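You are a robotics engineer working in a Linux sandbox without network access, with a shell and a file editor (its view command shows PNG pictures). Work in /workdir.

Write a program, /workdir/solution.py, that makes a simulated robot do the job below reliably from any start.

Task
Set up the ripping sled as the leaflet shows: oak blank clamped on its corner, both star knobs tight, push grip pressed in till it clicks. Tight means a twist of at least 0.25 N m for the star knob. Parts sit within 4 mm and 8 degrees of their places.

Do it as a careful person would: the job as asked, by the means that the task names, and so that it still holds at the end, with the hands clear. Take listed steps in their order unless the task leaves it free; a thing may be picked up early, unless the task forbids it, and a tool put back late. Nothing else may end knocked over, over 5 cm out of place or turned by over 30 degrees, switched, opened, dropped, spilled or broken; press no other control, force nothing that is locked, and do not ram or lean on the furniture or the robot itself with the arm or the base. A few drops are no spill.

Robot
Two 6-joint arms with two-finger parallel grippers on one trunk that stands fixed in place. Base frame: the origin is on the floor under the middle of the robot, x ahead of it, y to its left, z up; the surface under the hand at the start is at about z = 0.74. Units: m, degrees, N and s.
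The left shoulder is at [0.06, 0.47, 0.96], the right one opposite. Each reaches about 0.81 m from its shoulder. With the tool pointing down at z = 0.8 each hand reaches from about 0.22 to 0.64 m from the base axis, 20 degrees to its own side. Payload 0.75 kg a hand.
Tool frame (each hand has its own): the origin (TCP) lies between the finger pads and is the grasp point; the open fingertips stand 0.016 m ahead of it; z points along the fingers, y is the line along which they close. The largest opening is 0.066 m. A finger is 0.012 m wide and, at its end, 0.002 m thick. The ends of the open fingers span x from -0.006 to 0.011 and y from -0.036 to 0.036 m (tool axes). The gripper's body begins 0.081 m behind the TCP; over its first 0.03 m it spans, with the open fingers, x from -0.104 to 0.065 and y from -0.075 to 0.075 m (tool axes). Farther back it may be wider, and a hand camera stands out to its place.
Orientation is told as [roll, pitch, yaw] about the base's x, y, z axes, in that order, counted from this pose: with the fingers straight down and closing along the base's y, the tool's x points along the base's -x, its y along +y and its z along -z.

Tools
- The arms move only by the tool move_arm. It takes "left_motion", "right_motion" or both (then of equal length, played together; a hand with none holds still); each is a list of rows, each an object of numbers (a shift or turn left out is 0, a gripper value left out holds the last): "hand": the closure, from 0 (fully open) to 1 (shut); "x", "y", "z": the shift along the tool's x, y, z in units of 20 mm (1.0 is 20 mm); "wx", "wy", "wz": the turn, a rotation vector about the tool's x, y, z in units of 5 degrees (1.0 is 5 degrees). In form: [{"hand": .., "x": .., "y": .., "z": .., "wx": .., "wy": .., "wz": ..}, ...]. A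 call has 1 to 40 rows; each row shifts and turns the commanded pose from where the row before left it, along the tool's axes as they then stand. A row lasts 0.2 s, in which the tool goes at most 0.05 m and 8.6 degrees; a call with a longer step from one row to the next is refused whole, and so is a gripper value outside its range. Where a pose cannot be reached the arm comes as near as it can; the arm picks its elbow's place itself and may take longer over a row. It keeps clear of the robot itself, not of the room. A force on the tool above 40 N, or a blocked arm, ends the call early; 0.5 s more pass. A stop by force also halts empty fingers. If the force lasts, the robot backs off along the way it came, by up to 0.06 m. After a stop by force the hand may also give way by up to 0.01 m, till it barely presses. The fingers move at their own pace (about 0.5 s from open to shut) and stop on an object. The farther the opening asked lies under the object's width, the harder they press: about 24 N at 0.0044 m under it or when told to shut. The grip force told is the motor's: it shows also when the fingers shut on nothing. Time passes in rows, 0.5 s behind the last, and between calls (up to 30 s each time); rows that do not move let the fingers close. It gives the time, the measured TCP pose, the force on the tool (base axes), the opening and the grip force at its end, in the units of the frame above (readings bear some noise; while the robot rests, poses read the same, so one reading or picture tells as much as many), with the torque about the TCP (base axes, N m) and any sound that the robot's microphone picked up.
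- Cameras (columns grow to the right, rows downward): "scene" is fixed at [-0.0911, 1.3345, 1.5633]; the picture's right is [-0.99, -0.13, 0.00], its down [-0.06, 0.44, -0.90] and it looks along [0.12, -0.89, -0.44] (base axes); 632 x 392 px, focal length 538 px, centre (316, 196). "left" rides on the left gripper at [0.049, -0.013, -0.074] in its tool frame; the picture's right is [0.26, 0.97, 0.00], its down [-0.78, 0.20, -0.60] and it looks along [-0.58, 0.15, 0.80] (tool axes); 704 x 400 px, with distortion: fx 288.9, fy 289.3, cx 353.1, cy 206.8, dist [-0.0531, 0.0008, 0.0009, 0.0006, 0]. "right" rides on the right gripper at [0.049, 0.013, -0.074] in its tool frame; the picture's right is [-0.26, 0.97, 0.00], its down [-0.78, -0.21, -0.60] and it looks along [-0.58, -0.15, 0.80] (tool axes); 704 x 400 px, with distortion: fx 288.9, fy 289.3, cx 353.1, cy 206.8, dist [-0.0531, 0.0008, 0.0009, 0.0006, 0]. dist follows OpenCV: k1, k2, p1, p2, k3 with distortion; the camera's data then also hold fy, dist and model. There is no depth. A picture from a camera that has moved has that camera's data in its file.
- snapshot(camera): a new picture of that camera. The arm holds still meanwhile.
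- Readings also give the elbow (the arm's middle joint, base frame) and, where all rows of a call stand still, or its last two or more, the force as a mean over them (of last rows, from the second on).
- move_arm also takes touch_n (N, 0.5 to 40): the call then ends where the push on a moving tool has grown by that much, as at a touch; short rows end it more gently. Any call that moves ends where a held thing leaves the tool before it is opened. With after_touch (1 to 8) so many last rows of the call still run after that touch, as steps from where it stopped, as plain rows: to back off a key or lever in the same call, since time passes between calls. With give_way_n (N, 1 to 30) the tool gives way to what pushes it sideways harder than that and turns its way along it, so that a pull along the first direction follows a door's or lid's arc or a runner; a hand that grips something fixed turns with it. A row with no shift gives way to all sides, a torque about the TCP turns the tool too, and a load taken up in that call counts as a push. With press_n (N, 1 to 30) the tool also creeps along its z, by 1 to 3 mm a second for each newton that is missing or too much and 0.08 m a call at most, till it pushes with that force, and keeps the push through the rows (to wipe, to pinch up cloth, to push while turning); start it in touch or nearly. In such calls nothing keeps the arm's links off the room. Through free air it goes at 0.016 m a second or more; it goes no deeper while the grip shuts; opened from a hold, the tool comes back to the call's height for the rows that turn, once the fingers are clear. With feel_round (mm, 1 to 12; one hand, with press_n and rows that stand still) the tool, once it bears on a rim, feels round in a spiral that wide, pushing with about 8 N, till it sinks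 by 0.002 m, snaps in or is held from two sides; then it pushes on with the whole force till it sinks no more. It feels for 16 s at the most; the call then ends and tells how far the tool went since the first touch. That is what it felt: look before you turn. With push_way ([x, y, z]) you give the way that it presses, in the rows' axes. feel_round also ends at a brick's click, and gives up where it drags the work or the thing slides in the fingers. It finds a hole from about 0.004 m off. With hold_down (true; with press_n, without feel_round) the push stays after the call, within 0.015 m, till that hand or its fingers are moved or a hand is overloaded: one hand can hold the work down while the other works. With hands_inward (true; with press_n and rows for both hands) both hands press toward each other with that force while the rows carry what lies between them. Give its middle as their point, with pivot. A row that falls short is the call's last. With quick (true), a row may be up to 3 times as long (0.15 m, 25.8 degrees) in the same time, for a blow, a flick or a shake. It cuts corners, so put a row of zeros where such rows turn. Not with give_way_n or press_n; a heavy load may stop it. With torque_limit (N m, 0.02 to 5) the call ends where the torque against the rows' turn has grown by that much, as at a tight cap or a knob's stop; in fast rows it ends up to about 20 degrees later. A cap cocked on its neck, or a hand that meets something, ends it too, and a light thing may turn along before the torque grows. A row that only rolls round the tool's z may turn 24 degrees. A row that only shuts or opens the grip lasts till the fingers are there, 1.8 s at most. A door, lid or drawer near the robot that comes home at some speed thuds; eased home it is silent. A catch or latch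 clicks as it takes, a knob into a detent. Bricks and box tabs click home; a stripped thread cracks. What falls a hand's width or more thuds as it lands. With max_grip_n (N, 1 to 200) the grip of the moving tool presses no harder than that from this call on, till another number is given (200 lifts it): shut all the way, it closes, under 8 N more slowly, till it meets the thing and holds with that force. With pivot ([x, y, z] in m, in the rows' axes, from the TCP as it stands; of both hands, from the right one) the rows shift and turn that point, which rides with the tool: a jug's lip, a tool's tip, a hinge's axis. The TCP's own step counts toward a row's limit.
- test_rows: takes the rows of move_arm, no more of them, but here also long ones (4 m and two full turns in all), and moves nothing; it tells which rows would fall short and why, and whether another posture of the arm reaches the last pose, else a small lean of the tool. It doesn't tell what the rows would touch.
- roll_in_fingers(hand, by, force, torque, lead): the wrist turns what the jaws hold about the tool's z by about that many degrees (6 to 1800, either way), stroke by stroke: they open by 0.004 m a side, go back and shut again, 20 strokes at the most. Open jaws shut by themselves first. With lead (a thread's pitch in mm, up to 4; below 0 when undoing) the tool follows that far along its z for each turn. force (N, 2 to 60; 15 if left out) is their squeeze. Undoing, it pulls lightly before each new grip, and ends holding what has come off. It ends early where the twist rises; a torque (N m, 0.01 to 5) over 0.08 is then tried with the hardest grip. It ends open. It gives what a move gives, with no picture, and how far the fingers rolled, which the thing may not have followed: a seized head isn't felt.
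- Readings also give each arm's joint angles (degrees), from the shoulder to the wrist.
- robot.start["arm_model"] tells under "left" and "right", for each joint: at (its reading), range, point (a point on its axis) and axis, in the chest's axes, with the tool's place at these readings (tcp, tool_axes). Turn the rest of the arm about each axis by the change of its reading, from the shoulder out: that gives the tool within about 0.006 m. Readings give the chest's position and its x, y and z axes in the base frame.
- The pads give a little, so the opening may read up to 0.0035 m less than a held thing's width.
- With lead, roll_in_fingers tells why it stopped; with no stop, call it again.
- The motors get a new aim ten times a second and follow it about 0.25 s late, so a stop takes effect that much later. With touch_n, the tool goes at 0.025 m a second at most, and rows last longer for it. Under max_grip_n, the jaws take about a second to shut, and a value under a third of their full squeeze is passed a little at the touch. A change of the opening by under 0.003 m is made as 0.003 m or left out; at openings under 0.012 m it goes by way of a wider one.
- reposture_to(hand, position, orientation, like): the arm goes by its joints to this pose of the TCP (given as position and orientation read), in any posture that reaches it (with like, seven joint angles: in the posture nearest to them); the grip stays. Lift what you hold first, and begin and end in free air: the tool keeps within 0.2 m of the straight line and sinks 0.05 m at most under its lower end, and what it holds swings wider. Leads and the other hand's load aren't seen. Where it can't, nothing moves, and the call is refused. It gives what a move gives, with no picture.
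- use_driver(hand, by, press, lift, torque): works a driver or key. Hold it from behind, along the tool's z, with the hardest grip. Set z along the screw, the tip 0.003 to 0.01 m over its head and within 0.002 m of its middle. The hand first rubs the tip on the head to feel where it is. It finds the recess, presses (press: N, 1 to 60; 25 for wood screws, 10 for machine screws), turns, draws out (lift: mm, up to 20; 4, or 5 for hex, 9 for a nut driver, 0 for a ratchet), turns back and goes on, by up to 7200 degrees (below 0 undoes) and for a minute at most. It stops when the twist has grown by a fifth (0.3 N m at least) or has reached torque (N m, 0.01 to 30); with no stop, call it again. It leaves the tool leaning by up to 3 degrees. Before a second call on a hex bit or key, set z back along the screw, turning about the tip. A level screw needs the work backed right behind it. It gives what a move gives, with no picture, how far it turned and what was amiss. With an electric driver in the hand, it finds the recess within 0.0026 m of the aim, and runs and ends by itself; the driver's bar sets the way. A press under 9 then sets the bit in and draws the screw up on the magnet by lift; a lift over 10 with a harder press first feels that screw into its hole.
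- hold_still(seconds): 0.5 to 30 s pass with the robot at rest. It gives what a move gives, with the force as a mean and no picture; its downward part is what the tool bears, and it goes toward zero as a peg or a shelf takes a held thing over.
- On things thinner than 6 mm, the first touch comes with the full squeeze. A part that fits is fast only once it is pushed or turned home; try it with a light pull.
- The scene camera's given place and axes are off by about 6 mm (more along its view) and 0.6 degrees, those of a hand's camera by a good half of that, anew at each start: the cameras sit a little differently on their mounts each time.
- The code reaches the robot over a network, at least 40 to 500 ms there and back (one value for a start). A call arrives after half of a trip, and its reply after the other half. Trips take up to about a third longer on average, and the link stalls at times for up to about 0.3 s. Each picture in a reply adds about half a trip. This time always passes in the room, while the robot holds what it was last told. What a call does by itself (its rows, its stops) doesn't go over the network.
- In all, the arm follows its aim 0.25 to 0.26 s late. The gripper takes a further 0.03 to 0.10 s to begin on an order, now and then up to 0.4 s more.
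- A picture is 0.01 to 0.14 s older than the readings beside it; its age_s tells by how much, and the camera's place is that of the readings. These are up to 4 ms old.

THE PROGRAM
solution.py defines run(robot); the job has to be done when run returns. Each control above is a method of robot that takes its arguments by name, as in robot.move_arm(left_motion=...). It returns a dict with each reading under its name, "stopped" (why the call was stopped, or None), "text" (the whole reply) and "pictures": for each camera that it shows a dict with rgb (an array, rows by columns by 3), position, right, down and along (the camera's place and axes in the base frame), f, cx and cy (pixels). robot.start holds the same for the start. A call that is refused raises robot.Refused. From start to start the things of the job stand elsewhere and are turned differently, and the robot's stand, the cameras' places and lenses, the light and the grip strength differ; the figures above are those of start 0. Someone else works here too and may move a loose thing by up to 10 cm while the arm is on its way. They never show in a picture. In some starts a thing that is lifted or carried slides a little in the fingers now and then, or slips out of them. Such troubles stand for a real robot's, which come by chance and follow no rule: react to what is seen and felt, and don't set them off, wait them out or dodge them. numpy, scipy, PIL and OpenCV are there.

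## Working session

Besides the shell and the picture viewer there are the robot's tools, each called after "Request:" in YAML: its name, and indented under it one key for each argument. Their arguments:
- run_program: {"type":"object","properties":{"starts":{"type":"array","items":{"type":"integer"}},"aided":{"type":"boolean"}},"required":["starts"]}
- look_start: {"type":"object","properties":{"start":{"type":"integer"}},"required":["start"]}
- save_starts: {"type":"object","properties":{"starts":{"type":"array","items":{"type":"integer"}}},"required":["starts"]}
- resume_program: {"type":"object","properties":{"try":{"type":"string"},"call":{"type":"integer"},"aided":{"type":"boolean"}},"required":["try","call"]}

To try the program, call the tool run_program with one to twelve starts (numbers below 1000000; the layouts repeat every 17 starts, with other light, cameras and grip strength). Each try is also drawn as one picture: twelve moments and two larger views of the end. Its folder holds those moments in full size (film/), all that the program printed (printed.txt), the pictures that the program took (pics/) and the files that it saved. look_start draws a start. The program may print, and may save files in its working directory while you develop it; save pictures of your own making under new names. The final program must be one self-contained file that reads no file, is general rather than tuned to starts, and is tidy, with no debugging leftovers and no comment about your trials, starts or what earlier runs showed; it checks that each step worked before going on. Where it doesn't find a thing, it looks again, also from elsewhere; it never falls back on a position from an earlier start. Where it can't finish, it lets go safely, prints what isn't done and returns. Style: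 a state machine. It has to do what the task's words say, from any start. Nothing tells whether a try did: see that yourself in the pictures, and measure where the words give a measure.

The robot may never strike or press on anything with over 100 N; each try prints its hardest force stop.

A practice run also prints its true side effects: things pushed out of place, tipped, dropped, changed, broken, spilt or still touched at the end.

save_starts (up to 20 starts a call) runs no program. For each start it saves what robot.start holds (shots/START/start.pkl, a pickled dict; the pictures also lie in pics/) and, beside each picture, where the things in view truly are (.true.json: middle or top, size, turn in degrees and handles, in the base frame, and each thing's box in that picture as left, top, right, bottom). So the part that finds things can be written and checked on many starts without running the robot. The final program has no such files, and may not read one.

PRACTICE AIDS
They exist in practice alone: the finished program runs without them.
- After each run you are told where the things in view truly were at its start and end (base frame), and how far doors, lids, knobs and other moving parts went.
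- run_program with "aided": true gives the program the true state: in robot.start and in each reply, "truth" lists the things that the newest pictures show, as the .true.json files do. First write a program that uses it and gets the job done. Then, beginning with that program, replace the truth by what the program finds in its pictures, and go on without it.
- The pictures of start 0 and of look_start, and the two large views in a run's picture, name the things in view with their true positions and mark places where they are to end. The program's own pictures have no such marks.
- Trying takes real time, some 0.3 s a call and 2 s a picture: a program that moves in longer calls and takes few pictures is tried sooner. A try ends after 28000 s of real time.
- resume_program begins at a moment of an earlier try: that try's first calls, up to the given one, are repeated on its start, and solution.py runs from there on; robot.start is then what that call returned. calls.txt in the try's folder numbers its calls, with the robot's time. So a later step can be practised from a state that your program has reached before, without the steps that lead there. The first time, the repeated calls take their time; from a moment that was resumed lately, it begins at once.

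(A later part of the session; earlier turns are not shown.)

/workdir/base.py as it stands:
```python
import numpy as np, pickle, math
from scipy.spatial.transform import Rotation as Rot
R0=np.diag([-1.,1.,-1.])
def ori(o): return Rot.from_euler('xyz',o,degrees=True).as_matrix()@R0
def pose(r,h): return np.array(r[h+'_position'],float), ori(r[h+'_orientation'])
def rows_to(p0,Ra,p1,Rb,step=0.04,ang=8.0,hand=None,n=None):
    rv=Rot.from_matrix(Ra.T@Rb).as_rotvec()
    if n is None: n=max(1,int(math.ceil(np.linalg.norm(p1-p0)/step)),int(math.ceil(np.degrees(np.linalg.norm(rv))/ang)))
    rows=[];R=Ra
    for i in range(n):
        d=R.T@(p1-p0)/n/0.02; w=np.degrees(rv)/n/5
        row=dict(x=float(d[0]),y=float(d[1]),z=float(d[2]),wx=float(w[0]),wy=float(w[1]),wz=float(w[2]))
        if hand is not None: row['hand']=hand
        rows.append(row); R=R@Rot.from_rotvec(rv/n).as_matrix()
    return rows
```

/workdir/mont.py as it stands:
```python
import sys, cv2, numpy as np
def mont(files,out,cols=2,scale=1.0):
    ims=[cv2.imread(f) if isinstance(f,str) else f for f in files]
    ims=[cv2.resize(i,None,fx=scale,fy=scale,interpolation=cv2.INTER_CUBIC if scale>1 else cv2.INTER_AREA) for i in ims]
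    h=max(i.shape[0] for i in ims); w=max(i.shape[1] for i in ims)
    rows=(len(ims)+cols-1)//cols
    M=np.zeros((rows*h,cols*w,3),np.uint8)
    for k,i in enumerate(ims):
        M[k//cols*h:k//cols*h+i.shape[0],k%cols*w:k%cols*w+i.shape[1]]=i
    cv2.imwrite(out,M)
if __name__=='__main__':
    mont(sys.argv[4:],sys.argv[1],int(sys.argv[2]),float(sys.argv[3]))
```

View /workdir/v/a.png

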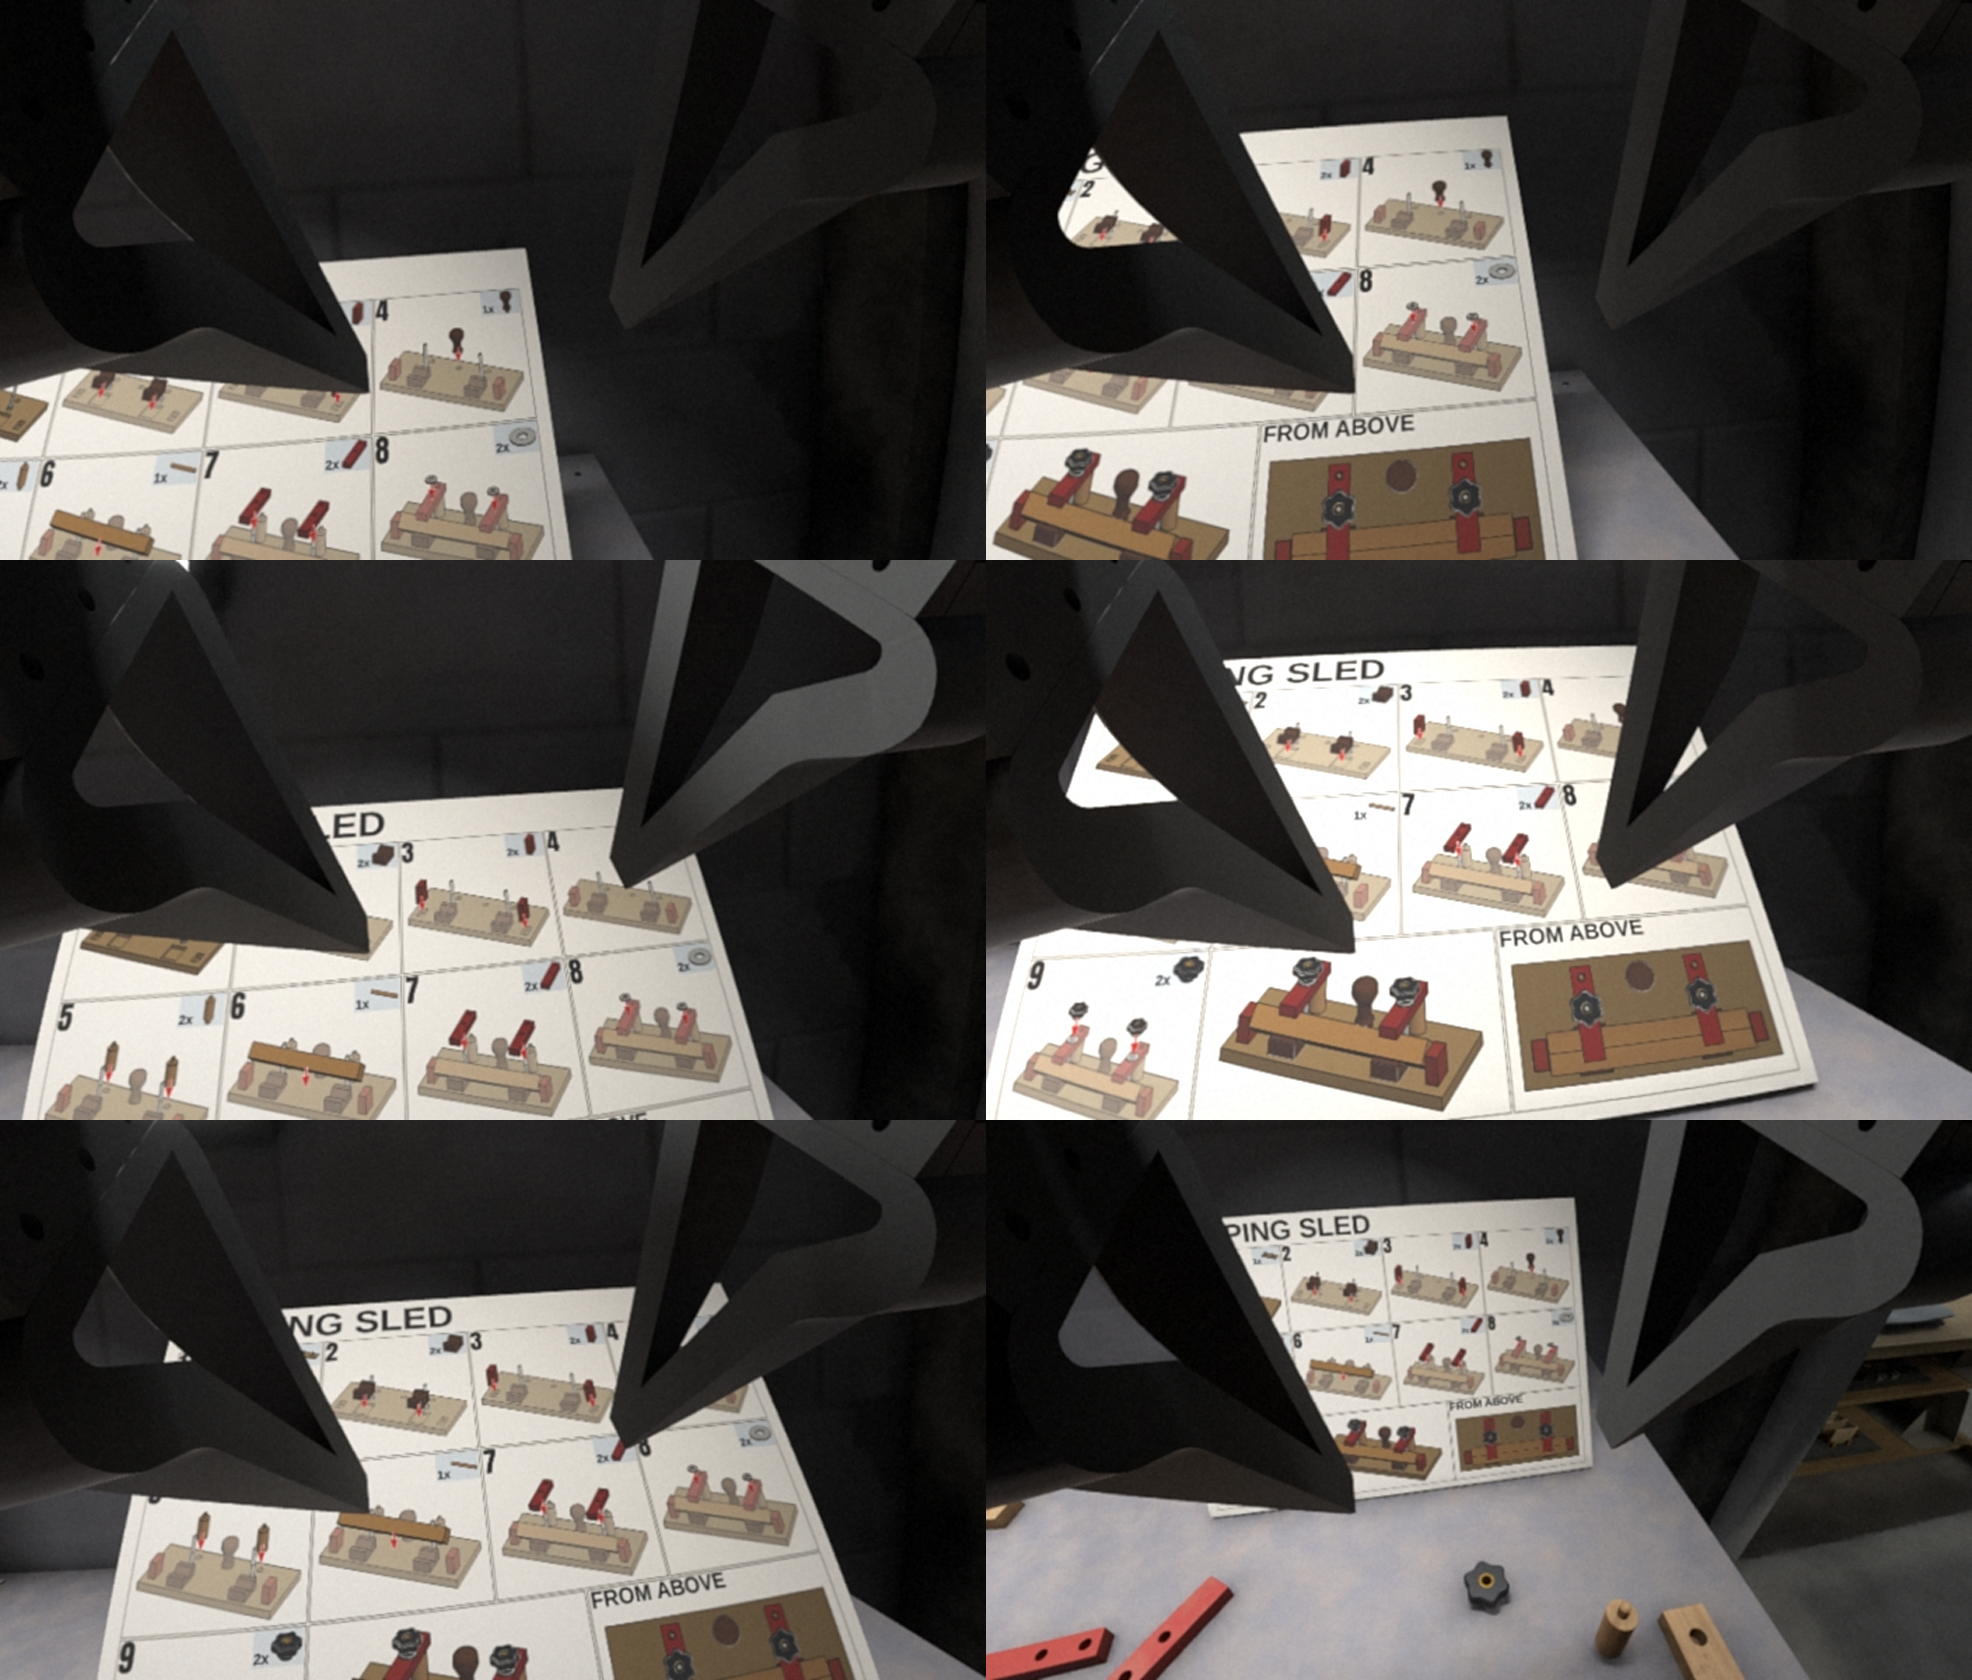

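```bash
cd /workdir
python3 - <<'E'
import pickle, numpy as np
from scipy.spatial.transform import Rotation as Rot
np.set_printoptions(precision=4,suppress=True)
for s in (0,1,5,9):
  d=pickle.load(open(f'shots/{s}/start.pkl','rb'))
  for h in ('left','right'):
    m=d['arm_model'][h]
    P=np.array(m['point']);A=np.array(m['axis']);T=np.array(m['tcp']);X=np.array(m['tool_axes'])
    q=np.radians(m['at'])
    for j in range(7):
        if j==2: continue
        R=Rot.from_rotvec(-A[j]*q[j]).as_matrix()
        o=P[j].copy()
        P[j:]=(P[j:]-o)@R.T+o; A[j:]=A[j:]@R.T; T=R@(T-o)+o; X=X@R.T
    print(s,h); print(np.c_[P,A][[0,1,3,4,5,6]].round(3).tolist()); print(T,X.round(3).tolist())
    p=d['pictures'][h]; print({k:p[k] for k in ('f','fy','cx','cy','dist')})
    from base import *
    pos,R=pose(d,h)
    print('cam',R.T@(p['position']-pos),R.T@p['right'],R.T@p['down'],R.T@p['along'])
E
```

```text
0 left
[[0.06, 0.47, -0.048, 0.0, 0.0, -1.0], [0.06, 0.47, 0.0, -0.0, 1.0, 0.0], [0.12, 0.47, 0.3, -0.0, 1.0, -0.0], [0.12, 0.47, 0.5, 0.0, 0.0, -1.0], [0.12, 0.47, 0.6, -0.0, 1.0, -0.0], [0.119, 0.47, 0.705, 0.0, -0.0, -1.0]]
[0.1195 0.47   0.7998] [[1.0, -0.001, 0.001], [0.001, 1.0, 0.0], [-0.001, 0.0, 1.0]]
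{'f': 288.9, 'fy': 289.3, 'cx': 353.1, 'cy': 206.8, 'dist': array([-0.0531,  0.0008,  0.0009,  0.0006,  0.    ])}
cam [ 0.0478 -0.0134 -0.0747] [ 0.2534  0.9674 -0.0017] [-0.7772  0.2025 -0.5957] [-0.576   0.1523  0.8031]
0 right
[[0.06, -0.47, -0.048, 0.0, 0.0, 1.0], [0.06, -0.47, 0.0, 0.0, 1.0, -0.0], [0.12, -0.47, 0.3, 0.0, 1.0, 0.0], [0.12, -0.47, 0.5, -0.0, 0.0, 1.0], [0.119, -0.47, 0.6, 0.0, 1.0, 0.0], [0.119, -0.47, 0.705, -0.0, -0.0, 1.0]]
[ 0.1194 -0.47    0.7998] [[1.0, 0.001, 0.001], [-0.001, 1.0, 0.0], [-0.001, -0.0, 1.0]]
{'f': 288.9, 'fy': 289.3, 'cx': 353.1, 'cy': 206.8, 'dist': array([-0.0531,  0.0008,  0.0009,  0.0006,  0.    ])}
cam [ 0.048   0.0131 -0.0758] [-0.2576  0.9663 -0.0011] [-0.7758 -0.2075 -0.5958] [-0.576  -0.1527  0.8031]
1 left
[[0.06, 0.47, -0.048, 0.0, 0.0, -1.0], [0.06, 0.47, 0.0, 0.0, 1.0, -0.0], [0.12, 0.47, 0.3, 0.0, 1.0, 0.0], [0.12, 0.47, 0.5, 0.0, 0.0, -1.0], [0.12, 0.47, 0.6, -0.0, 1.0, 0.0], [0.12, 0.47, 0.705, 0.0, 0.0, -1.0]]
[0.1195 0.4699 0.7997] [[1.0, -0.001, 0.001], [0.001, 1.0, -0.0], [-0.001, -0.0, 1.0]]
{'f': 288.9, 'fy': 289.3, 'cx': 353.1, 'cy': 206.8, 'dist': array([-0.0531,  0.0008,  0.0009,  0.0006,  0.    ])}
cam [ 0.0482 -0.0117 -0.0745] [0.2562 0.9666 0.0007] [-0.775   0.2058 -0.5975] [-0.5777  0.1525  0.8018]
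1 right
[[0.06, -0.47, -0.048, 0.0, 0.0, 1.0], [0.06, -0.47, -0.0, 0.0, 1.0, 0.0], [0.12, -0.47, 0.3, 0.0, 1.0, 0.0], [0.12, -0.47, 0.5, 0.0, -0.0, 1.0], [0.12, -0.47, 0.6, -0.0, 1.0, -0.0], [0.12, -0.47, 0.705, 0.0, -0.0, 1.0]]
[ 0.1195 -0.47    0.7997] [[1.0, 0.001, 0.001], [-0.001, 1.0, 0.0], [-0.001, -0.0, 1.0]]
{'f': 288.9, 'fy': 289.3, 'cx': 353.1, 'cy': 206.8, 'dist': array([-0.0531,  0.0008,  0.0009,  0.0006,  0.    ])}
cam [ 0.0488  0.0137 -0.0752] [-0.2559  0.9666  0.0001] [-0.7751 -0.2052 -0.5976] [-0.5777 -0.1531  0.8017]
5 left
[[0.06, 0.47, -0.048, 0.0, 0.0, -1.0], [0.06, 0.47, -0.0, -0.0, 1.0, -0.0], [0.12, 0.47, 0.3, -0.0, 1.0, -0.0], [0.12, 0.47, 0.5, 0.0, 0.0, -1.0], [0.12, 0.47, 0.6, -0.0, 1.0, -0.0], [0.12, 0.47, 0.705, 0.0, 0.0, -1.0]]
[0.1195 0.47   0.7998] [[1.0, -0.001, 0.001], [0.001, 1.0, 0.0], [-0.001, -0.0, 1.0]]
{'f': 288.9, 'fy': 289.3, 'cx': 353.1, 'cy': 206.8, 'dist': array([-0.0531,  0.0008,  0.0009,  0.0006,  0.    ])}
cam [ 0.0479 -0.013  -0.0744] [ 0.2549  0.9669 -0.0009] [-0.7758  0.2041 -0.597 ] [-0.5771  0.1529  0.8022]
5 right
[[0.06, -0.47, -0.048, 0.0, 0.0, 1.0], [0.06, -0.47, 0.0, -0.0, 1.0, 0.0], [0.12, -0.47, 0.3, -0.0, 1.0, -0.0], [0.12, -0.47, 0.5, -0.0, -0.0, 1.0], [0.119, -0.47, 0.6, -0.0, 1.0, 0.0], [0.119, -0.47, 0.705, -0.0, -0.0, 1.0]]
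[ 0.1193 -0.47    0.7997] [[1.0, 0.001, 0.001], [-0.001, 1.0, 0.0], [-0.001, -0.0, 1.0]]
{'f': 288.9, 'fy': 289.3, 'cx': 353.1, 'cy': 206.8, 'dist': array([-0.0531,  0.0008,  0.0009,  0.0006,  0.    ])}
cam [ 0.0484  0.0131 -0.0755] [-0.2557  0.9668 -0.0003] [-0.7757 -0.2054 -0.5968] [-0.577  -0.1524  0.8024]
9 left
[[0.06, 0.47, -0.048, 0.0, 0.0, -1.0], [0.06, 0.47, 0.0, -0.0, 1.0, -0.0], [0.12, 0.47, 0.3, -0.0, 1.0, -0.0], [0.12, 0.47, 0.5, 0.0, 0.0, -1.0], [0.119, 0.47, 0.6, 0.0, 1.0, 0.0], [0.119, 0.47, 0.705, 0.0, 0.0, -1.0]]
[0.1194 0.4699 0.7998] [[1.0, -0.001, 0.001], [0.001, 1.0, 0.0], [-0.001, -0.0, 1.0]]
{'f': 288.9, 'fy': 289.3, 'cx': 353.1, 'cy': 206.8, 'dist': array([-0.0531,  0.0008,  0.0009,  0.0006,  0.    ])}
cam [ 0.0479 -0.0122 -0.0743] [0.2553 0.9668 0.0011] [-0.7763  0.2057 -0.596 ] [-0.5764  0.1513  0.803 ]
9 right
[[0.06, -0.47, -0.048, 0.0, 0.0, 1.0], [0.06, -0.47, 0.0, -0.0, 1.0, -0.0], [0.12, -0.47, 0.3, -0.0, 1.0, -0.0], [0.12, -0.47, 0.5, 0.0, 0.0, 1.0], [0.12, -0.47, 0.6, -0.0, 1.0, -0.0], [0.12, -0.47, 0.705, 0.0, 0.0, 1.0]]
[ 0.1194 -0.4699  0.7997] [[1.0, 0.001, 0.001], [-0.001, 1.0, -0.0], [-0.001, 0.0, 1.0]]
{'f': 288.9, 'fy': 289.3, 'cx': 353.1, 'cy': 206.8, 'dist': array([-0.0531,  0.0008,  0.0009,  0.0006,  0.    ])}
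cam [ 0.0492  0.0134 -0.0754] [-0.257   0.9664  0.002 ] [-0.776  -0.2051 -0.5965] [-0.5762 -0.1549  0.8026]
```

```bash
cd /workdir; cat >> base.py <<'E'
SG={'left':-1.,'right':1.}
SH={'left':np.array([0.06,0.47,0.96]),'right':np.array([0.06,-0.47,0.96])}
def Rz(a): c,s=math.cos(a),math.sin(a); return np.array([[c,-s,0],[s,c,0],[0,0,1.]])
def Ry(a): c,s=math.cos(a),math.sin(a); return np.array([[c,0,s],[0,1.,0],[-s,0,c]])
def Rx(a): c,s=math.cos(a),math.sin(a); return np.array([[1.,0,0],[0,c,-s],[0,s,c]])
def fk(h,q):
    s=SG[h]
    A=Rz(s*q[0])@Ry(q[1]); p=SH[h]+A@[0.05955,0,0.3]
    A=A@Ry(q[2]); p=p+A@[0,0,0.3]
    A=A@Rz(s*q[3])@Ry(q[4])@Rz(s*q[5])
    return p+A@[0,0,0.2],A
L1=math.hypot(0.05955,0.3);A1=math.atan2(0.05955,0.3)
def ik(h,p,R):
    s=SG[h]; w=p-0.2*R[:,2]-SH[h]
    r=math.hypot(w[0],w[1]); d=math.hypot(r,w[2])
    c=(d*d-L1*L1-0.09)/(2*L1*0.3)
    if abs(c)>1: return None
    e=math.acos(c)
    q2=math.atan2(r,w[2])-math.atan2(0.3*math.sin(e),L1+0.3*math.cos(e))-A1
    q3=e+A1; y=math.atan2(w[1],w[0])
    M=(Rz(y)@Ry(q2+q3)).T@R
    return np.array([s*y,q2,q3,s*math.atan2(M[1,2],M[0,2]),math.acos(np.clip(M[2,2],-1,1)),s*math.atan2(M[2,1],-M[2,0])])
def jq(r,h): return np.radians(np.array(r[h+'_joint angles'])[[0,1,3,4,5,6]])
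E
cat base.py > solution.py; cat >> solution.py <<'E'
np.set_printoptions(precision=1,suppress=True,linewidth=200)
def run(robot):
    r=robot.start
    h='right'
    cp,cR=pose(r,h)
    def go(p,R,tag='',**kw):
        nonlocal r,cp,cR
        r=robot.move_arm(**{h+'_motion':rows_to(cp,cR,np.array(p,float),R,n=kw.pop('n',None))},**kw)
        cp,cR=np.array(p,float),R
        mp,mR=pose(r,h)
        print(tag,'cmd',cp*1000,'meas',mp*1000,'err',(mp-cp)*1000,np.degrees(Rot.from_matrix(mR@cR.T).as_rotvec()),'dq',np.degrees(jq(r,h)-ik(h,cp,cR)),'F',r[h+'_wrist_force'],r['stopped'],r['clock'])
    R=ori([0,-15,0])
    go([0.42,-0.1,0.9],R)
    go([0.42,-0.1,0.86],R)
    for ax in (0,1,2):
      for sg in (1,-1,-1,1):
        for i in range(5):
            p=cp.copy();p[ax]+=sg*0.002
            go(p,R,f'ax{ax} {sg}')
    for i in range(3): go(cp,R,'rest')
    for k in range(3):
        go([0.36,-0.2,0.95],R);go([0.42,-0.1,0.86],R,'back')
        go([0.52,-0.2,0.9],R);go([0.42,-0.1,0.86],R,'back')
E
```

```text
(no output)
```

Request:
run_program:
  starts: [0]

```text
start 0: the program ran to its end; ended at 78 s after 77 calls; force stops 0; side effects: none; picture: runs/004_start0/film.png
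truly, at the start (base frame, m): vee block middle [0.354, 0.306, 0.755], turned 127.0 degrees; end stop middle [0.27, 0.108, 0.766], turned -84.0 degrees; heel post middle [0.305, -0.371, 0.777], turned 108.0 degrees; clamp bar middle [0.601, 0.106, 0.748], turned 57.0 degrees; washer middle [0.272, -0.31, 0.753], turned -90.0 degrees; vee block middle [0.407, 0.209, 0.755], turned 29.0 degrees; end stop middle [0.309, 0.393, 0.766], turned -140.0 degrees; heel post middle [0.547, -0.241, 0.777], turned -81.0 degrees; clamp bar middle [0.589, 0.21, 0.748], turned -169.0 degrees; washer middle [0.328, -0.31, 0.753], turned -90.0 degrees; short oak blank middle [0.328, -0.055, 0.755], turned -88.0 degrees; star knob middle [0.494, -0.236, 0.751], turned -93.0 degrees; star knob middle [0.608, -0.154, 0.751], turned 36.0 degrees; push grip middle [0.364, -0.303, 0.755], turned 150.0 degrees; ripping sled middle [0.442, -0.025, 0.79], turned -90.0 degrees; rubber ring middle [0.488, 0.382, 0.744], turned -90.0 degrees
truly, at the end (base frame, m): vee block middle [0.354, 0.306, 0.755], turned 127.0 degrees; end stop middle [0.27, 0.108, 0.766], turned -84.0 degrees; heel post middle [0.305, -0.371, 0.777], turned 108.0 degrees; clamp bar middle [0.601, 0.106, 0.748], turned 57.0 degrees; vee block middle [0.407, 0.209, 0.755], turned 29.0 degrees; end stop middle [0.309, 0.393, 0.766], turned -140.0 degrees; heel post middle [0.547, -0.241, 0.777], turned -81.0 degrees; clamp bar middle [0.589, 0.21, 0.748], turned -169.0 degrees; short oak blank middle [0.328, -0.055, 0.755], turned -88.0 degrees; star knob middle [0.494, -0.236, 0.751], turned -93.0 degrees; star knob middle [0.608, -0.154, 0.751], turned 36.0 degrees; push grip middle [0.364, -0.303, 0.755], turned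 150.0 degrees; ripping sled middle [0.442, -0.025, 0.79], turned -90.0 degrees; leaflet middle [0.826, -0.087, 0.873], turned -89.0 degrees; rubber ring middle [0.488, 0.382, 0.744], turned -90.0 degrees
420. -100.  860.] meas [ 420.1 -102.2  855.8] err [ 0.1 -2.2 -4.2] [-0.4  0.5 -0.1] dq [-0.2  0.5 -0.   0.2  0.1 -0.3] F [-0.9, -0.9, -0.8] None 56.7
rest cmd [ 420. -100.  860.] meas [ 420.2 -102.   856. ] err [ 0.2 -2.  -4. ] [-0.4  0.5 -0.1] dq [-0.2  0.5 -0.   0.2  0.1 -0.3] F [-0.5, -0.4, -0.4] None 57.6
rest cmd [ 420. -100.  860.] meas [ 420.2 -101.9  856.1] err [ 0.2 -1.9 -3.9] [-0.4  0.5 -0.1] dq [-0.2  0.5 -0.   0.2  0.1 -0.3] F [-0.8, -0.3, -1.0] None 58.5
rest cmd [ 420. -100.  860.] meas [ 420.2 -101.8  856.2] err [ 0.2 -1.8 -3.8] [-0.4  0.5 -0.1] dq [-0.2  0.5 -0.1  0.2  0.1 -0.3] F [-1.5, -0.2, -0.3] None 59.4
 cmd [ 360. -200.  950.] meas [ 359.5 -196.9  946.5] err [-0.5  3.1 -3.5] [ 0.2  0.2 -0. ] dq [ 0.2  0.6 -0.1  0.3 -0.4  0.3] F [1.6, 2.3, 0.5] None 60.9
back cmd [ 420. -100.  860.] meas [ 418.1 -103.1  861. ] err [-1.9 -3.1  1. ] [-0.   0.4  0.1] dq [-0.2 -0.6  0.8  0.4  0.  -0.6] F [-2.8, -2.9, -0.4] None 62.4
 cmd [ 520. -200.  900.] meas [ 514.9 -203.8  886.4] err [ -5.1  -3.8 -13.6] [-0.4  1.5 -0.4] dq [-0.2  0.6  1.4  0.4 -0.6  0.1] F [-0.5, -0.8, -1.7] None 63.9
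back cmd [ 420. -100.  860.] meas [420.2 -97.5 866.1] err [0.2 2.5 6.1] [ 0.7 -0.1  0.3] dq [-0.  -0.5 -0.4  0.5  0.2 -0.7] F [0.0, 0.9, 1.0] None 65.4
 cmd [ 360. -200.  950.] meas [ 360.  -195.3  947.1] err [ 0.   4.7 -2.9] [ 0.1  0.2 -0.2] dq [ 0.4  0.9 -0.6  0.2 -0.2  0.5] F [2.2, 2.5, -0.1] None 66.9
back cmd [ 420. -100.  860.] meas [ 418.9 -105.6  862. ] err [-1.1 -5.6  2. ] [-0.   0.4  0.1] dq [-0.5 -0.9  1.1  0.5 -0.1 -0.8] F [-2.9, -2.2, -0.7] None 68.4
 cmd [ 520. -200.  900.] meas [ 516.8 -200.2  888.8] err [ -3.2  -0.2 -11.2] [-0.4  1.4 -0.5] dq [0.  1.  0.3 0.4 0.1 0.2] F [-0.7, -1.5, -2.4] None 69.9
back cmd [ 420. -100.  860.] meas [421.8 -96.2 865.8] err [1.8 3.8 5.8] [0.6 0.  0.3] dq [-0.1 -0.1 -1.   0.6  0.5 -0.8] F [0.0, 0.3, 1.7] None 71.4
 cmd [ 360. -200.  950.] meas [ 360.9 -195.2  946.3] err [ 0.9  4.8 -3.7] [ 0.2  0.2 -0.1] dq [ 0.3  1.  -0.6  0.2 -0.3  0.4] F [2.2, 1.9, -0.6] None 72.9
back cmd [ 420. -100.  860.] meas [ 418.1 -103.5  861.9] err [-1.9 -3.5  1.9] [-0.   0.4  0.1] dq [-0.2 -0.7  0.8  0.4  0.1 -0.5] F [-2.4, -3.3, 0.9] None 74.4
 cmd [ 520. -200.  900.] meas [ 518.  -200.4  891.8] err [-2.  -0.4 -8.2] [-0.2  1.2 -0.4] dq [-0.1  0.9 -0.   0.5  0.3  0.1] F [-1.5, -1.5, -1.9] None 76.0
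back cmd [ 420. -100.  860.] meas [421.3 -97.2 865.1] err [1.3 2.8 5.1] [0.6 0.  0.4] dq [-0.1 -0.2 -0.7  0.6  0.3 -0.8] F [0.0, 0.2, 1.2] None 77.5
```

```bash
cd /workdir; cat $(ls -d runs/* | tail -1)/printed.txt
```

```text
 cmd [ 420. -100.  900.] meas [419.4 -98.  905. ] err [-0.6  2.   5. ] [0.3 0.3 0.5] dq [-0.  -0.2 -0.7  0.7  0.7 -0.8] F [-0.3, -1.2, 0.9] None 1.6
 cmd [ 420. -100.  860.] meas [421.3 -96.  865.9] err [1.3 4.  5.9] [ 0.6 -0.1  0.4] dq [-0.  -0.1 -1.1  0.5  0.6 -0.8] F [0.6, 1.1, 1.8] None 2.7
ax0 1 cmd [ 422. -100.  860.] meas [422.3 -97.1 863.6] err [0.3 2.9 3.6] [0.4 0.  0.2] dq [ 0.1 -0.  -0.6  0.5  0.3 -0.5] F [-0.4, -1.4, 0.9] None 3.6
ax0 1 cmd [ 424. -100.  860.] meas [423.  -98.5 862.5] err [-1.   1.5  2.5] [0.3 0.1 0.1] dq [ 0.1 -0.1 -0.2  0.4  0.3 -0.3] F [-0.8, -2.3, 0.7] None 4.5
ax0 1 cmd [ 426. -100.  860.] meas [ 424.  -100.   861.4] err [-2.   0.   1.4] [ 0.1  0.2 -0.1] dq [ 0.1 -0.3  0.1  0.4  0.2 -0.1] F [-2.5, -2.9, 0.8] None 5.4
ax0 1 cmd [ 428. -100.  860.] meas [425.7 -98.7 861.6] err [-2.3  1.3  1.6] [ 0.1  0.2 -0.1] dq [ 0.2 -0.2  0.   0.3  0.3 -0. ] F [-2.3, -3.3, 0.4] None 6.3
ax0 1 cmd [ 430. -100.  860.] meas [427.3 -98.9 862. ] err [-2.7  1.1  2. ] [ 0.1  0.2 -0.1] dq [ 0.2 -0.2  0.1  0.2  0.2  0. ] F [-2.9, -2.8, 0.8] None 7.2
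ax0 -1 cmd [ 428. -100.  860.] meas [427.8 -98.6 861.9] err [-0.2  1.4  1.9] [ 0.2  0.1 -0. ] dq [ 0.  -0.  -0.4  0.3  0.3 -0.2] F [0.6, -0.3, -0.4] None 8.1
ax0 -1 cmd [ 426. -100.  860.] meas [427.8 -98.5 861.7] err [1.8 1.5 1.7] [ 0.3  0.1 -0. ] dq [-0.2  0.2 -0.7  0.4  0.3 -0.5] F [1.6, 0.7, 1.0] None 9.0
ax0 -1 cmd [ 424. -100.  860.] meas [426.4 -99.9 859.1] err [ 2.4  0.1 -0.9] [0.  0.3 0. ] dq [-0.3  0.5 -0.7  0.4  0.3 -0.7] F [2.2, 1.7, 0.7] None 9.9
ax0 -1 cmd [ 422. -100.  860.] meas [ 424.4 -100.4  857.5] err [ 2.4 -0.4 -2.5] [-0.1  0.5 -0. ] dq [-0.4  0.7 -0.7  0.5  0.4 -0.6] F [2.5, 2.7, 0.0] None 10.8
ax0 -1 cmd [ 420. -100.  860.] meas [ 422.5 -101.2  855.1] err [ 2.5 -1.2 -4.9] [-0.3  0.6  0. ] dq [-0.4  0.9 -0.7  0.5  0.3 -0.8] F [2.4, 3.0, -0.2] None 11.7
ax0 -1 cmd [ 418. -100.  860.] meas [ 419.9 -101.4  854. ] err [ 1.9 -1.4 -6. ] [-0.5  0.7 -0. ] dq [-0.4  1.1 -0.7  0.5  0.4 -0.7] F [3.2, 2.9, -1.6] None 12.6
ax0 -1 cmd [ 416. -100.  860.] meas [ 418.7 -101.2  853.1] err [ 2.7 -1.2 -6.9] [-0.6  0.8 -0.1] dq [-0.5  1.3 -0.9  0.6  0.4 -0.8] F [3.4, 3.6, -1.6] None 13.5
ax0 -1 cmd [ 414. -100.  860.] meas [ 416.  -101.7  852.8] err [ 2.  -1.7 -7.2] [-0.6  0.8 -0.1] dq [-0.4  1.2 -0.7  0.5  0.4 -0.7] F [3.1, 3.3, -0.7] None 14.4
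ax0 -1 cmd [ 412. -100.  860.] meas [ 413.9 -100.4  852.4] err [ 1.9 -0.4 -7.6] [-0.6  0.8 -0.1] dq [-0.3  1.4 -0.9  0.5  0.4 -0.7] F [3.7, 2.3, -1.0] None 15.3
ax0 -1 cmd [ 410. -100.  860.] meas [ 411.4 -100.7  851.9] err [ 1.4 -0.7 -8.1] [-0.6  0.8 -0.1] dq [-0.2  1.3 -0.7  0.4  0.4 -0.5] F [3.2, 3.7, -0.7] None 16.2
ax0 1 cmd [ 412. -100.  860.] meas [ 411.1 -101.   851.9] err [-0.9 -1.  -8.1] [-0.7  0.9 -0.1] dq [-0.   1.  -0.3  0.4  0.3 -0.3] F [0.8, -0.1, -1.5] None 17.1
ax0 1 cmd [ 414. -100.  860.] meas [ 411.  -101.2  852.1] err [-3.  -1.2 -7.9] [-0.8  0.9 -0.1] dq [ 0.1  0.8  0.1  0.3  0.3 -0. ] F [-0.8, -0.6, -1.2] None 18.0
ax0 1 cmd [ 416. -100.  860.] meas [412.2 -99.7 854. ] err [-3.8  0.3 -6. ] [-0.5  0.7 -0. ] dq [0.3 0.6 0.1 0.3 0.2 0.1] F [-1.4, -0.5, -1.9] None 18.9
ax0 1 cmd [ 418. -100.  860.] meas [414.1 -99.3 856.1] err [-3.9  0.7 -3.9] [-0.4  0.5 -0. ] dq [0.3 0.3 0.1 0.2 0.2 0.2] F [-1.3, -1.9, -0.6] None 19.8
ax0 1 cmd [ 420. -100.  860.] meas [417.1 -99.  858.5] err [-2.9  1.  -1.5] [-0.2  0.3 -0.1] dq [ 0.3  0.1 -0.   0.2  0.3  0.1] F [-2.2, -2.4, -0.7] None 20.7
ax1 1 cmd [420. -98. 860.] meas [417.6 -98.3 859.6] err [-2.4 -0.3 -0.4] [-0.1  0.3 -0. ] dq [ 0.1 -0.2  0.3  0.2  0.2  0. ] F [-2.7, -2.8, -0.6] None 21.6
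ax1 1 cmd [420. -96. 860.] meas [418.7 -97.3 861.1] err [-1.3 -1.3  1.1] [ 0.   0.2 -0.1] dq [-0.  -0.3  0.4  0.2  0.  -0.1] F [-2.1, -2.9, 0.1] None 22.5
ax1 1 cmd [420. -94. 860.] meas [419.6 -96.3 861.6] err [-0.4 -2.3  1.6] [ 0.   0.2 -0.2] dq [-0.2 -0.4  0.4  0.2  0.1 -0.2] F [-2.1, -3.8, -0.4] None 23.4
ax1 1 cmd [420. -92. 860.] meas [420.3 -95.2 862. ] err [ 0.3 -3.2  2. ] [ 0.   0.2 -0.2] dq [-0.3 -0.5  0.4  0.2  0.2 -0.3] F [-1.8, -4.1, 0.0] None 24.3
ax1 1 cmd [420. -90. 860.] meas [420.7 -93.3 861.9] err [ 0.7 -3.3  1.9] [-0.1  0.2 -0.1] dq [-0.4 -0.4  0.3  0.2  0.2 -0.4] F [-2.4, -3.1, 0.1] None 25.2
ax1 -1 cmd [420. -92. 860.] meas [421.2 -92.4 862.1] err [ 1.2 -0.4  2.1] [ 0.1 -0.  -0.1] dq [-0.2 -0.1 -0.2  0.2  0.3 -0.3] F [0.7, 0.3, 0.7] None 26.1
ax1 -1 cmd [420. -94. 860.] meas [421.2 -92.4 861.7] err [1.2 1.6 1.7] [ 0.2 -0.  -0. ] dq [-0.1  0.2 -0.6  0.2  0.3 -0.2] F [0.3, 2.3, 1.3] None 27.0
ax1 -1 cmd [420. -96. 860.] meas [419.9 -93.8 859.4] err [-0.1  2.2 -0.6] [0.  0.2 0. ] dq [ 0.1  0.5 -0.7  0.2  0.4 -0.1] F [1.5, 2.2, -0.4] None 27.9
ax1 -1 cmd [420. -98. 860.] meas [418.6 -95.5 856. ] err [-1.4  2.5 -4. ] [-0.2  0.4  0. ] dq [ 0.2  0.7 -0.5  0.2  0.2  0. ] F [1.9, 3.5, -0.3] None 28.8
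ax1 -1 cmd [ 420. -100.  860.] meas [418.8 -98.2 854.2] err [-1.2  1.8 -5.8] [-0.4  0.6 -0.1] dq [ 0.2  1.  -0.6  0.2  0.3  0. ] F [1.9, 3.0, -0.4] None 29.7
ax1 -1 cmd [ 420. -102.  860.] meas [418.6 -99.6 852.5] err [-1.4  2.4 -7.5] [-0.5  0.7 -0.1] dq [ 0.2  1.3 -0.8  0.2  0.4  0.1] F [3.1, 4.7, -1.2] None 30.6
ax1 -1 cmd [ 420. -104.  860.] meas [ 418.7 -102.5  853.1] err [-1.3  1.5 -6.9] [-0.5  0.7 -0.1] dq [ 0.1  1.2 -0.7  0.3  0.4  0. ] F [2.5, 3.8, -0.9] None 31.5
ax1 -1 cmd [ 420. -106.  860.] meas [ 418.9 -104.9  852.5] err [-1.1  1.1 -7.5] [-0.5  0.7 -0.1] dq [ 0.1  1.1 -0.6  0.3  0.2 -0.1] F [2.5, 3.5, -1.4] None 32.4
ax1 -1 cmd [ 420. -108.  860.] meas [ 419.  -106.8  851.9] err [-1.   1.2 -8.1] [-0.5  0.7 -0.1] dq [ 0.1  1.3 -0.6  0.3  0.3 -0.1] F [3.1, 3.4, -1.8] None 33.3
ax1 -1 cmd [ 420. -110.  860.] meas [ 419.2 -108.   852.6] err [-0.8  2.  -7.4] [-0.5  0.7 -0. ] dq [ 0.2  1.3 -0.7  0.4  0.3 -0.1] F [2.8, 3.0, -1.8] None 34.2
ax1 1 cmd [ 420. -108.  860.] meas [ 418.8 -108.9  852.4] err [-1.2 -0.9 -7.6] [-0.6  0.8 -0.1] dq [-0.1  0.9 -0.1  0.3  0.2 -0.2] F [0.6, 2.0, -1.5] None 35.1
ax1 1 cmd [ 420. -106.  860.] meas [ 418.6 -109.2  852.6] err [-1.4 -3.2 -7.4] [-0.7  0.8 -0.1] dq [-0.2  0.6  0.3  0.3  0.  -0.3] F [-0.7, -1.0, -0.6] None 36.0
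ax1 1 cmd [ 420. -104.  860.] meas [ 420.  -107.9  855.2] err [ 0.  -3.9 -4.8] [-0.5  0.7 -0.1] dq [-0.3  0.4  0.3  0.3  0.1 -0.4] F [-1.1, -1.3, -0.4] None 36.9
ax1 1 cmd [ 420. -102.  860.] meas [ 419.1 -105.5  857. ] err [-0.9 -3.5 -3. ] [-0.4  0.5 -0. ] dq [-0.3  0.1  0.4  0.2  0.1 -0.5] F [-2.5, -1.4, -0.3] None 37.8
ax1 1 cmd [ 420. -100.  860.] meas [ 420.4 -102.9  860.3] err [ 0.4 -2.9  0.3] [-0.2  0.3  0. ] dq [-0.3 -0.2  0.3  0.2  0.2 -0.6] F [-1.9, -3.1, -0.1] None 38.7
ax2 1 cmd [ 420. -100.  862.] meas [ 421.  -102.3  862.1] err [ 1.  -2.3  0.1] [-0.2  0.2 -0.1] dq [-0.3 -0.   0.   0.2  0.1 -0.5] F [-2.5, -3.2, 0.4] None 39.5
ax2 1 cmd [ 420. -100.  864.] meas [ 420.8 -102.5  862.2] err [ 0.8 -2.5 -1.8] [-0.2  0.3 -0.1] dq [-0.3  0.2  0.1  0.2  0.1 -0.4] F [-1.4, -2.4, -0.4] None 40.5
ax2 1 cmd [ 420. -100.  866.] meas [ 420.3 -102.8  862.7] err [ 0.3 -2.8 -3.3] [-0.4  0.5 -0.2] dq [-0.3  0.3  0.1  0.2  0.2 -0.3] F [-1.9, -1.5, -1.0] None 41.4
ax2 1 cmd [ 420. -100.  868.] meas [ 419.9 -103.3  862.7] err [-0.1 -3.3 -5.3] [-0.6  0.6 -0.3] dq [-0.3  0.5  0.2  0.2  0.2 -0.2] F [-1.5, -2.5, -0.9] None 42.2
ax2 1 cmd [ 420. -100.  870.] meas [ 419.7 -103.6  863. ] err [-0.3 -3.6 -7. ] [-0.7  0.7 -0.3] dq [-0.3  0.6  0.2  0.2  0.1 -0.2] F [0.3, -1.0, -1.1] None 43.1
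ax2 -1 cmd [ 420. -100.  868.] meas [ 419.8 -103.4  863.3] err [-0.2 -3.4 -4.7] [-0.7  0.7 -0.3] dq [-0.3  0.5  0.1  0.2  0.4 -0.2] F [-0.9, -1.9, -0.1] None 44.0
ax2 -1 cmd [ 420. -100.  866.] meas [ 420.3 -102.2  863.6] err [ 0.3 -2.2 -2.4] [-0.4  0.5 -0.2] dq [-0.3  0.3 -0.   0.3  0.4 -0.3] F [0.1, -1.4, 0.3] None 44.9
ax2 -1 cmd [ 420. -100.  864.] meas [ 421.  -101.4  863.7] err [ 1.  -1.4 -0.3] [-0.1  0.4 -0.1] dq [-0.3  0.2 -0.3  0.3  0.4 -0.4] F [-0.5, -0.4, -0.3] None 45.8
ax2 -1 cmd [ 420. -100.  862.] meas [ 421.1 -100.9  863.8] err [ 1.1 -0.9  1.8] [ 0.   0.3 -0.1] dq [-0.3 -0.  -0.4  0.4  0.4 -0.5] F [-0.6, -0.9, 0.6] None 46.7
ax2 -1 cmd [ 420. -100.  860.] meas [421.7 -99.9 863.6] err [1.7 0.1 3.6] [ 0.3  0.1 -0. ] dq [-0.3 -0.2 -0.5  0.4  0.4 -0.6] F [-0.6, -1.1, 0.6] None 47.6
ax2 -1 cmd [ 420. -100.  858.] meas [421.8 -99.8 862.3] err [1.8 0.2 4.3] [ 0.2  0.1 -0. ] dq [-0.3 -0.1 -0.5  0.5  0.6 -0.7] F [-1.0, -1.9, 1.2] None 48.5
ax2 -1 cmd [ 420. -100.  856.] meas [422.2 -99.  861.4] err [2.2 1.  5.4] [0.4 0.  0.1] dq [-0.3 -0.2 -0.7  0.5  0.5 -0.8] F [0.5, -0.8, 1.2] None 49.4
ax2 -1 cmd [ 420. -100.  854.] meas [422.6 -98.6 859.7] err [2.6 1.4 5.7] [ 0.5 -0.   0.1] dq [-0.2 -0.2 -0.8  0.5  0.5 -0.7] F [0.5, -0.3, 0.5] None 50.3
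ax2 -1 cmd [ 420. -100.  852.] meas [422.7 -98.6 858.3] err [2.7 1.4 6.3] [ 0.6 -0.1  0.2] dq [-0.2 -0.4 -0.7  0.5  0.4 -0.7] F [1.1, 1.1, 1.9] None 51.2
ax2 -1 cmd [ 420. -100.  850.] meas [422.5 -98.6 856.5] err [2.5 1.4 6.5] [ 0.6 -0.2  0.1] dq [-0.2 -0.3 -0.6  0.5  0.3 -0.7] F [-0.3, 0.3, 0.2] None 52.1
ax2 1 cmd [ 420. -100.  852.] meas [422.2 -99.  856.2] err [2.2 1.  4.2] [ 0.5 -0.1  0.1] dq [-0.2 -0.2 -0.5  0.4  0.1 -0.6] F [-0.4, 0.4, -0.1] None 53.0
ax2 1 cmd [ 420. -100.  854.] meas [421.9 -99.7 856. ] err [1.9 0.3 2. ] [0.3 0.  0.1] dq [-0.2  0.  -0.4  0.4  0.2 -0.5] F [-0.6, 0.5, 0.3] None 54.0
ax2 1 cmd [ 420. -100.  856.] meas [ 421.3 -100.6  855.7] err [ 1.3 -0.6 -0.3] [0.  0.2 0. ] dq [-0.2  0.2 -0.3  0.3  0.2 -0.5] F [-0.1, -0.1, -0.4] None 54.9
ax2 1 cmd [ 420. -100.  858.] meas [ 420.8 -101.1  855.9] err [ 0.8 -1.1 -2.1] [-0.2  0.3 -0.1] dq [-0.2  0.4 -0.1  0.3  0.1 -0.4] F [0.0, 0.1, -0.8] None 55.8
ax2 1 cmd [ 420. -100.  860.] meas [ 420.1 -102.2  855.8] err [ 0.1 -2.2 -4.2] [-0.4  0.5 -0.1] dq [-0.2  0.5 -0.   0.2  0.1 -0.3] F [-0.9, -0.9, -0.8] None 56.7
rest cmd [ 420. -100.  860.] meas [ 420.2 -102.   856. ] err [ 0.2 -2.  -4. ] [-0.4  0.5 -0.1] dq [-0.2  0.5 -0.   0.2  0.1 -0.3] F [-0.5, -0.4, -0.4] None 57.6
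rest cmd [ 420. -100.  860.] meas [ 420.2 -101.9  856.1] err [ 0.2 -1.9 -3.9] [-0.4  0.5 -0.1] dq [-0.2  0.5 -0.   0.2  0.1 -0.3] F [-0.8, -0.3, -1.0] None 58.5
rest cmd [ 420. -100.  860.] meas [ 420.2 -101.8  856.2] err [ 0.2 -1.8 -3.8] [-0.4  0.5 -0.1] dq [-0.2  0.5 -0.1  0.2  0.1 -0.3] F [-1.5, -0.2, -0.3] None 59.4
 cmd [ 360. -200.  950.] meas [ 359.5 -196.9  946.5] err [-0.5  3.1 -3.5] [ 0.2  0.2 -0. ] dq [ 0.2  0.6 -0.1  0.3 -0.4  0.3] F [1.6, 2.3, 0.5] None 60.9
back cmd [ 420. -100.  860.] meas [ 418.1 -103.1  861. ] err [-1.9 -3.1  1. ] [-0.   0.4  0.1] dq [-0.2 -0.6  0.8  0.4  0.  -0.6] F [-2.8, -2.9, -0.4] None 62.4
 cmd [ 520. -200.  900.] meas [ 514.9 -203.8  886.4] err [ -5.1  -3.8 -13.6] [-0.4  1.5 -0.4] dq [-0.2  0.6  1.4  0.4 -0.6  0.1] F [-0.5, -0.8, -1.7] None 63.9
back cmd [ 420. -100.  860.] meas [420.2 -97.5 866.1] err [0.2 2.5 6.1] [ 0.7 -0.1  0.3] dq [-0.  -0.5 -0.4  0.5  0.2 -0.7] F [0.0, 0.9, 1.0] None 65.4
 cmd [ 360. -200.  950.] meas [ 360.  -195.3  947.1] err [ 0.   4.7 -2.9] [ 0.1  0.2 -0.2] dq [ 0.4  0.9 -0.6  0.2 -0.2  0.5] F [2.2, 2.5, -0.1] None 66.9
back cmd [ 420. -100.  860.] meas [ 418.9 -105.6  862. ] err [-1.1 -5.6  2. ] [-0.   0.4  0.1] dq [-0.5 -0.9  1.1  0.5 -0.1 -0.8] F [-2.9, -2.2, -0.7] None 68.4
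 cmd [ 520. -200.  900.] meas [ 516.8 -200.2  888.8] err [ -3.2  -0.2 -11.2] [-0.4  1.4 -0.5] dq [0.  1.  0.3 0.4 0.1 0.2] F [-0.7, -1.5, -2.4] None 69.9
back cmd [ 420. -100.  860.] meas [421.8 -96.2 865.8] err [1.8 3.8 5.8] [0.6 0.  0.3] dq [-0.1 -0.1 -1.   0.6  0.5 -0.8] F [0.0, 0.3, 1.7] None 71.4
 cmd [ 360. -200.  950.] meas [ 360.9 -195.2  946.3] err [ 0.9  4.8 -3.7] [ 0.2  0.2 -0.1] dq [ 0.3  1.  -0.6  0.2 -0.3  0.4] F [2.2, 1.9, -0.6] None 72.9
back cmd [ 420. -100.  860.] meas [ 418.1 -103.5  861.9] err [-1.9 -3.5  1.9] [-0.   0.4  0.1] dq [-0.2 -0.7  0.8  0.4  0.1 -0.5] F [-2.4, -3.3, 0.9] None 74.4
 cmd [ 520. -200.  900.] meas [ 518.  -200.4  891.8] err [-2.  -0.4 -8.2] [-0.2  1.2 -0.4] dq [-0.1  0.9 -0.   0.5  0.3  0.1] F [-1.5, -1.5, -1.9] None 76.0
back cmd [ 420. -100.  860.] meas [421.3 -97.2 865.1] err [1.3 2.8 5.1] [0.6 0.  0.4] dq [-0.1 -0.2 -0.7  0.6  0.3 -0.8] F [0.0, 0.2, 1.2] None 77.5
```

```bash
cd /workdir; cat >> base.py <<'E'
def tool(az,tilt,roll=0.):
    "tool leaning outward along azimuth az by tilt, rolled about its z"
    return Rz(math.radians(az))@Ry(-math.radians(tilt))@R0@Rz(math.radians(roll))
class Arm:
    def __init__(s,robot,h,log):
        s.robot,s.h,s.r,s.log=robot,h,robot.start,log
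        s.cp,s.cR=pose(s.r,h)
    def go(s,p,R,n=None,hand=None,**kw):
        p=np.array(p,float)
        rows=rows_to(s.cp,s.cR,p,R,n=n,hand=hand)
        s.r=s.robot.move_arm(**{s.h+'_motion':rows},**kw)
        s.cp,s.cR=p,R
        return s.r
    def hold(s,n=3,hand=None): return s.go(s.cp,s.cR,n=n,hand=hand)
    def snap(s,tag=''):
        k=s.robot.snapshot(camera=s.h)
        d={a:b for a,b in s.r.items() if a not in('pictures','text')}
        d.update(pic=k['pictures'][s.h],h=s.h,tag=tag,cp=s.cp,cR=s.cR,truth=k.get('truth'))
        s.log.append(d); return d
E
cat base.py > solution.py; cat >> solution.py <<'E'
np.set_printoptions(precision=1,suppress=True,linewidth=200)
def run(robot):
    log=[]
    L=Arm(robot,'left',log);Rr=Arm(robot,'right',log)
    L.go([0.3,0.4,1.05],tool(0,0))
    for A,sg in ((Rr,-1),(L,1)):
        for (x,y,z,az,tilt,roll) in [(0.36,0.0,0.98,0,0,0),(0.40,0.0,0.93,0,0,0),(0.42,0.05,0.88,0,0,0),(0.42,0.10,0.87,0,0,0),(0.36,0.08,0.84,0,0,0),(0.36,0.0,0.84,0,0,0),(0.36,-0.06,0.86,-20,10,0),
              (0.42,0.08,0.9,-45,0,0),(0.42,0.14,0.9,-90,0,0),(0.45,0.18,0.84,-90,0,0),(0.40,0.2,0.84,-70,20,0),(0.46,0.12,0.9,-135,0,0),(0.5,0.12,0.92,-180,0,0),(0.42,0.06,0.9,30,0,0),(0.36,0.1,0.88,0,-25,0),(0.44,0.0,0.90,-45,30,0),(0.34,0.05,0.80,0,25,0)]:
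            p=np.array([x,-0.025+sg*y,z]);R=tool(az*sg,tilt,roll)
            q=ik(A.h,p,R)
            if q is None: print('no',p);continue
            A.go(p,R);A.hold(2);d=A.snap()
            print(A.h,len(log)-1,p*1000,np.degrees(q),np.degrees(jq(d,A.h)-q),d['stopped'])
        A.go([0.3,0.4*sg,1.05],tool(0,0))
    pickle.dump(log,open('log.pkl','wb'))
E
```

```text
(no output)
```

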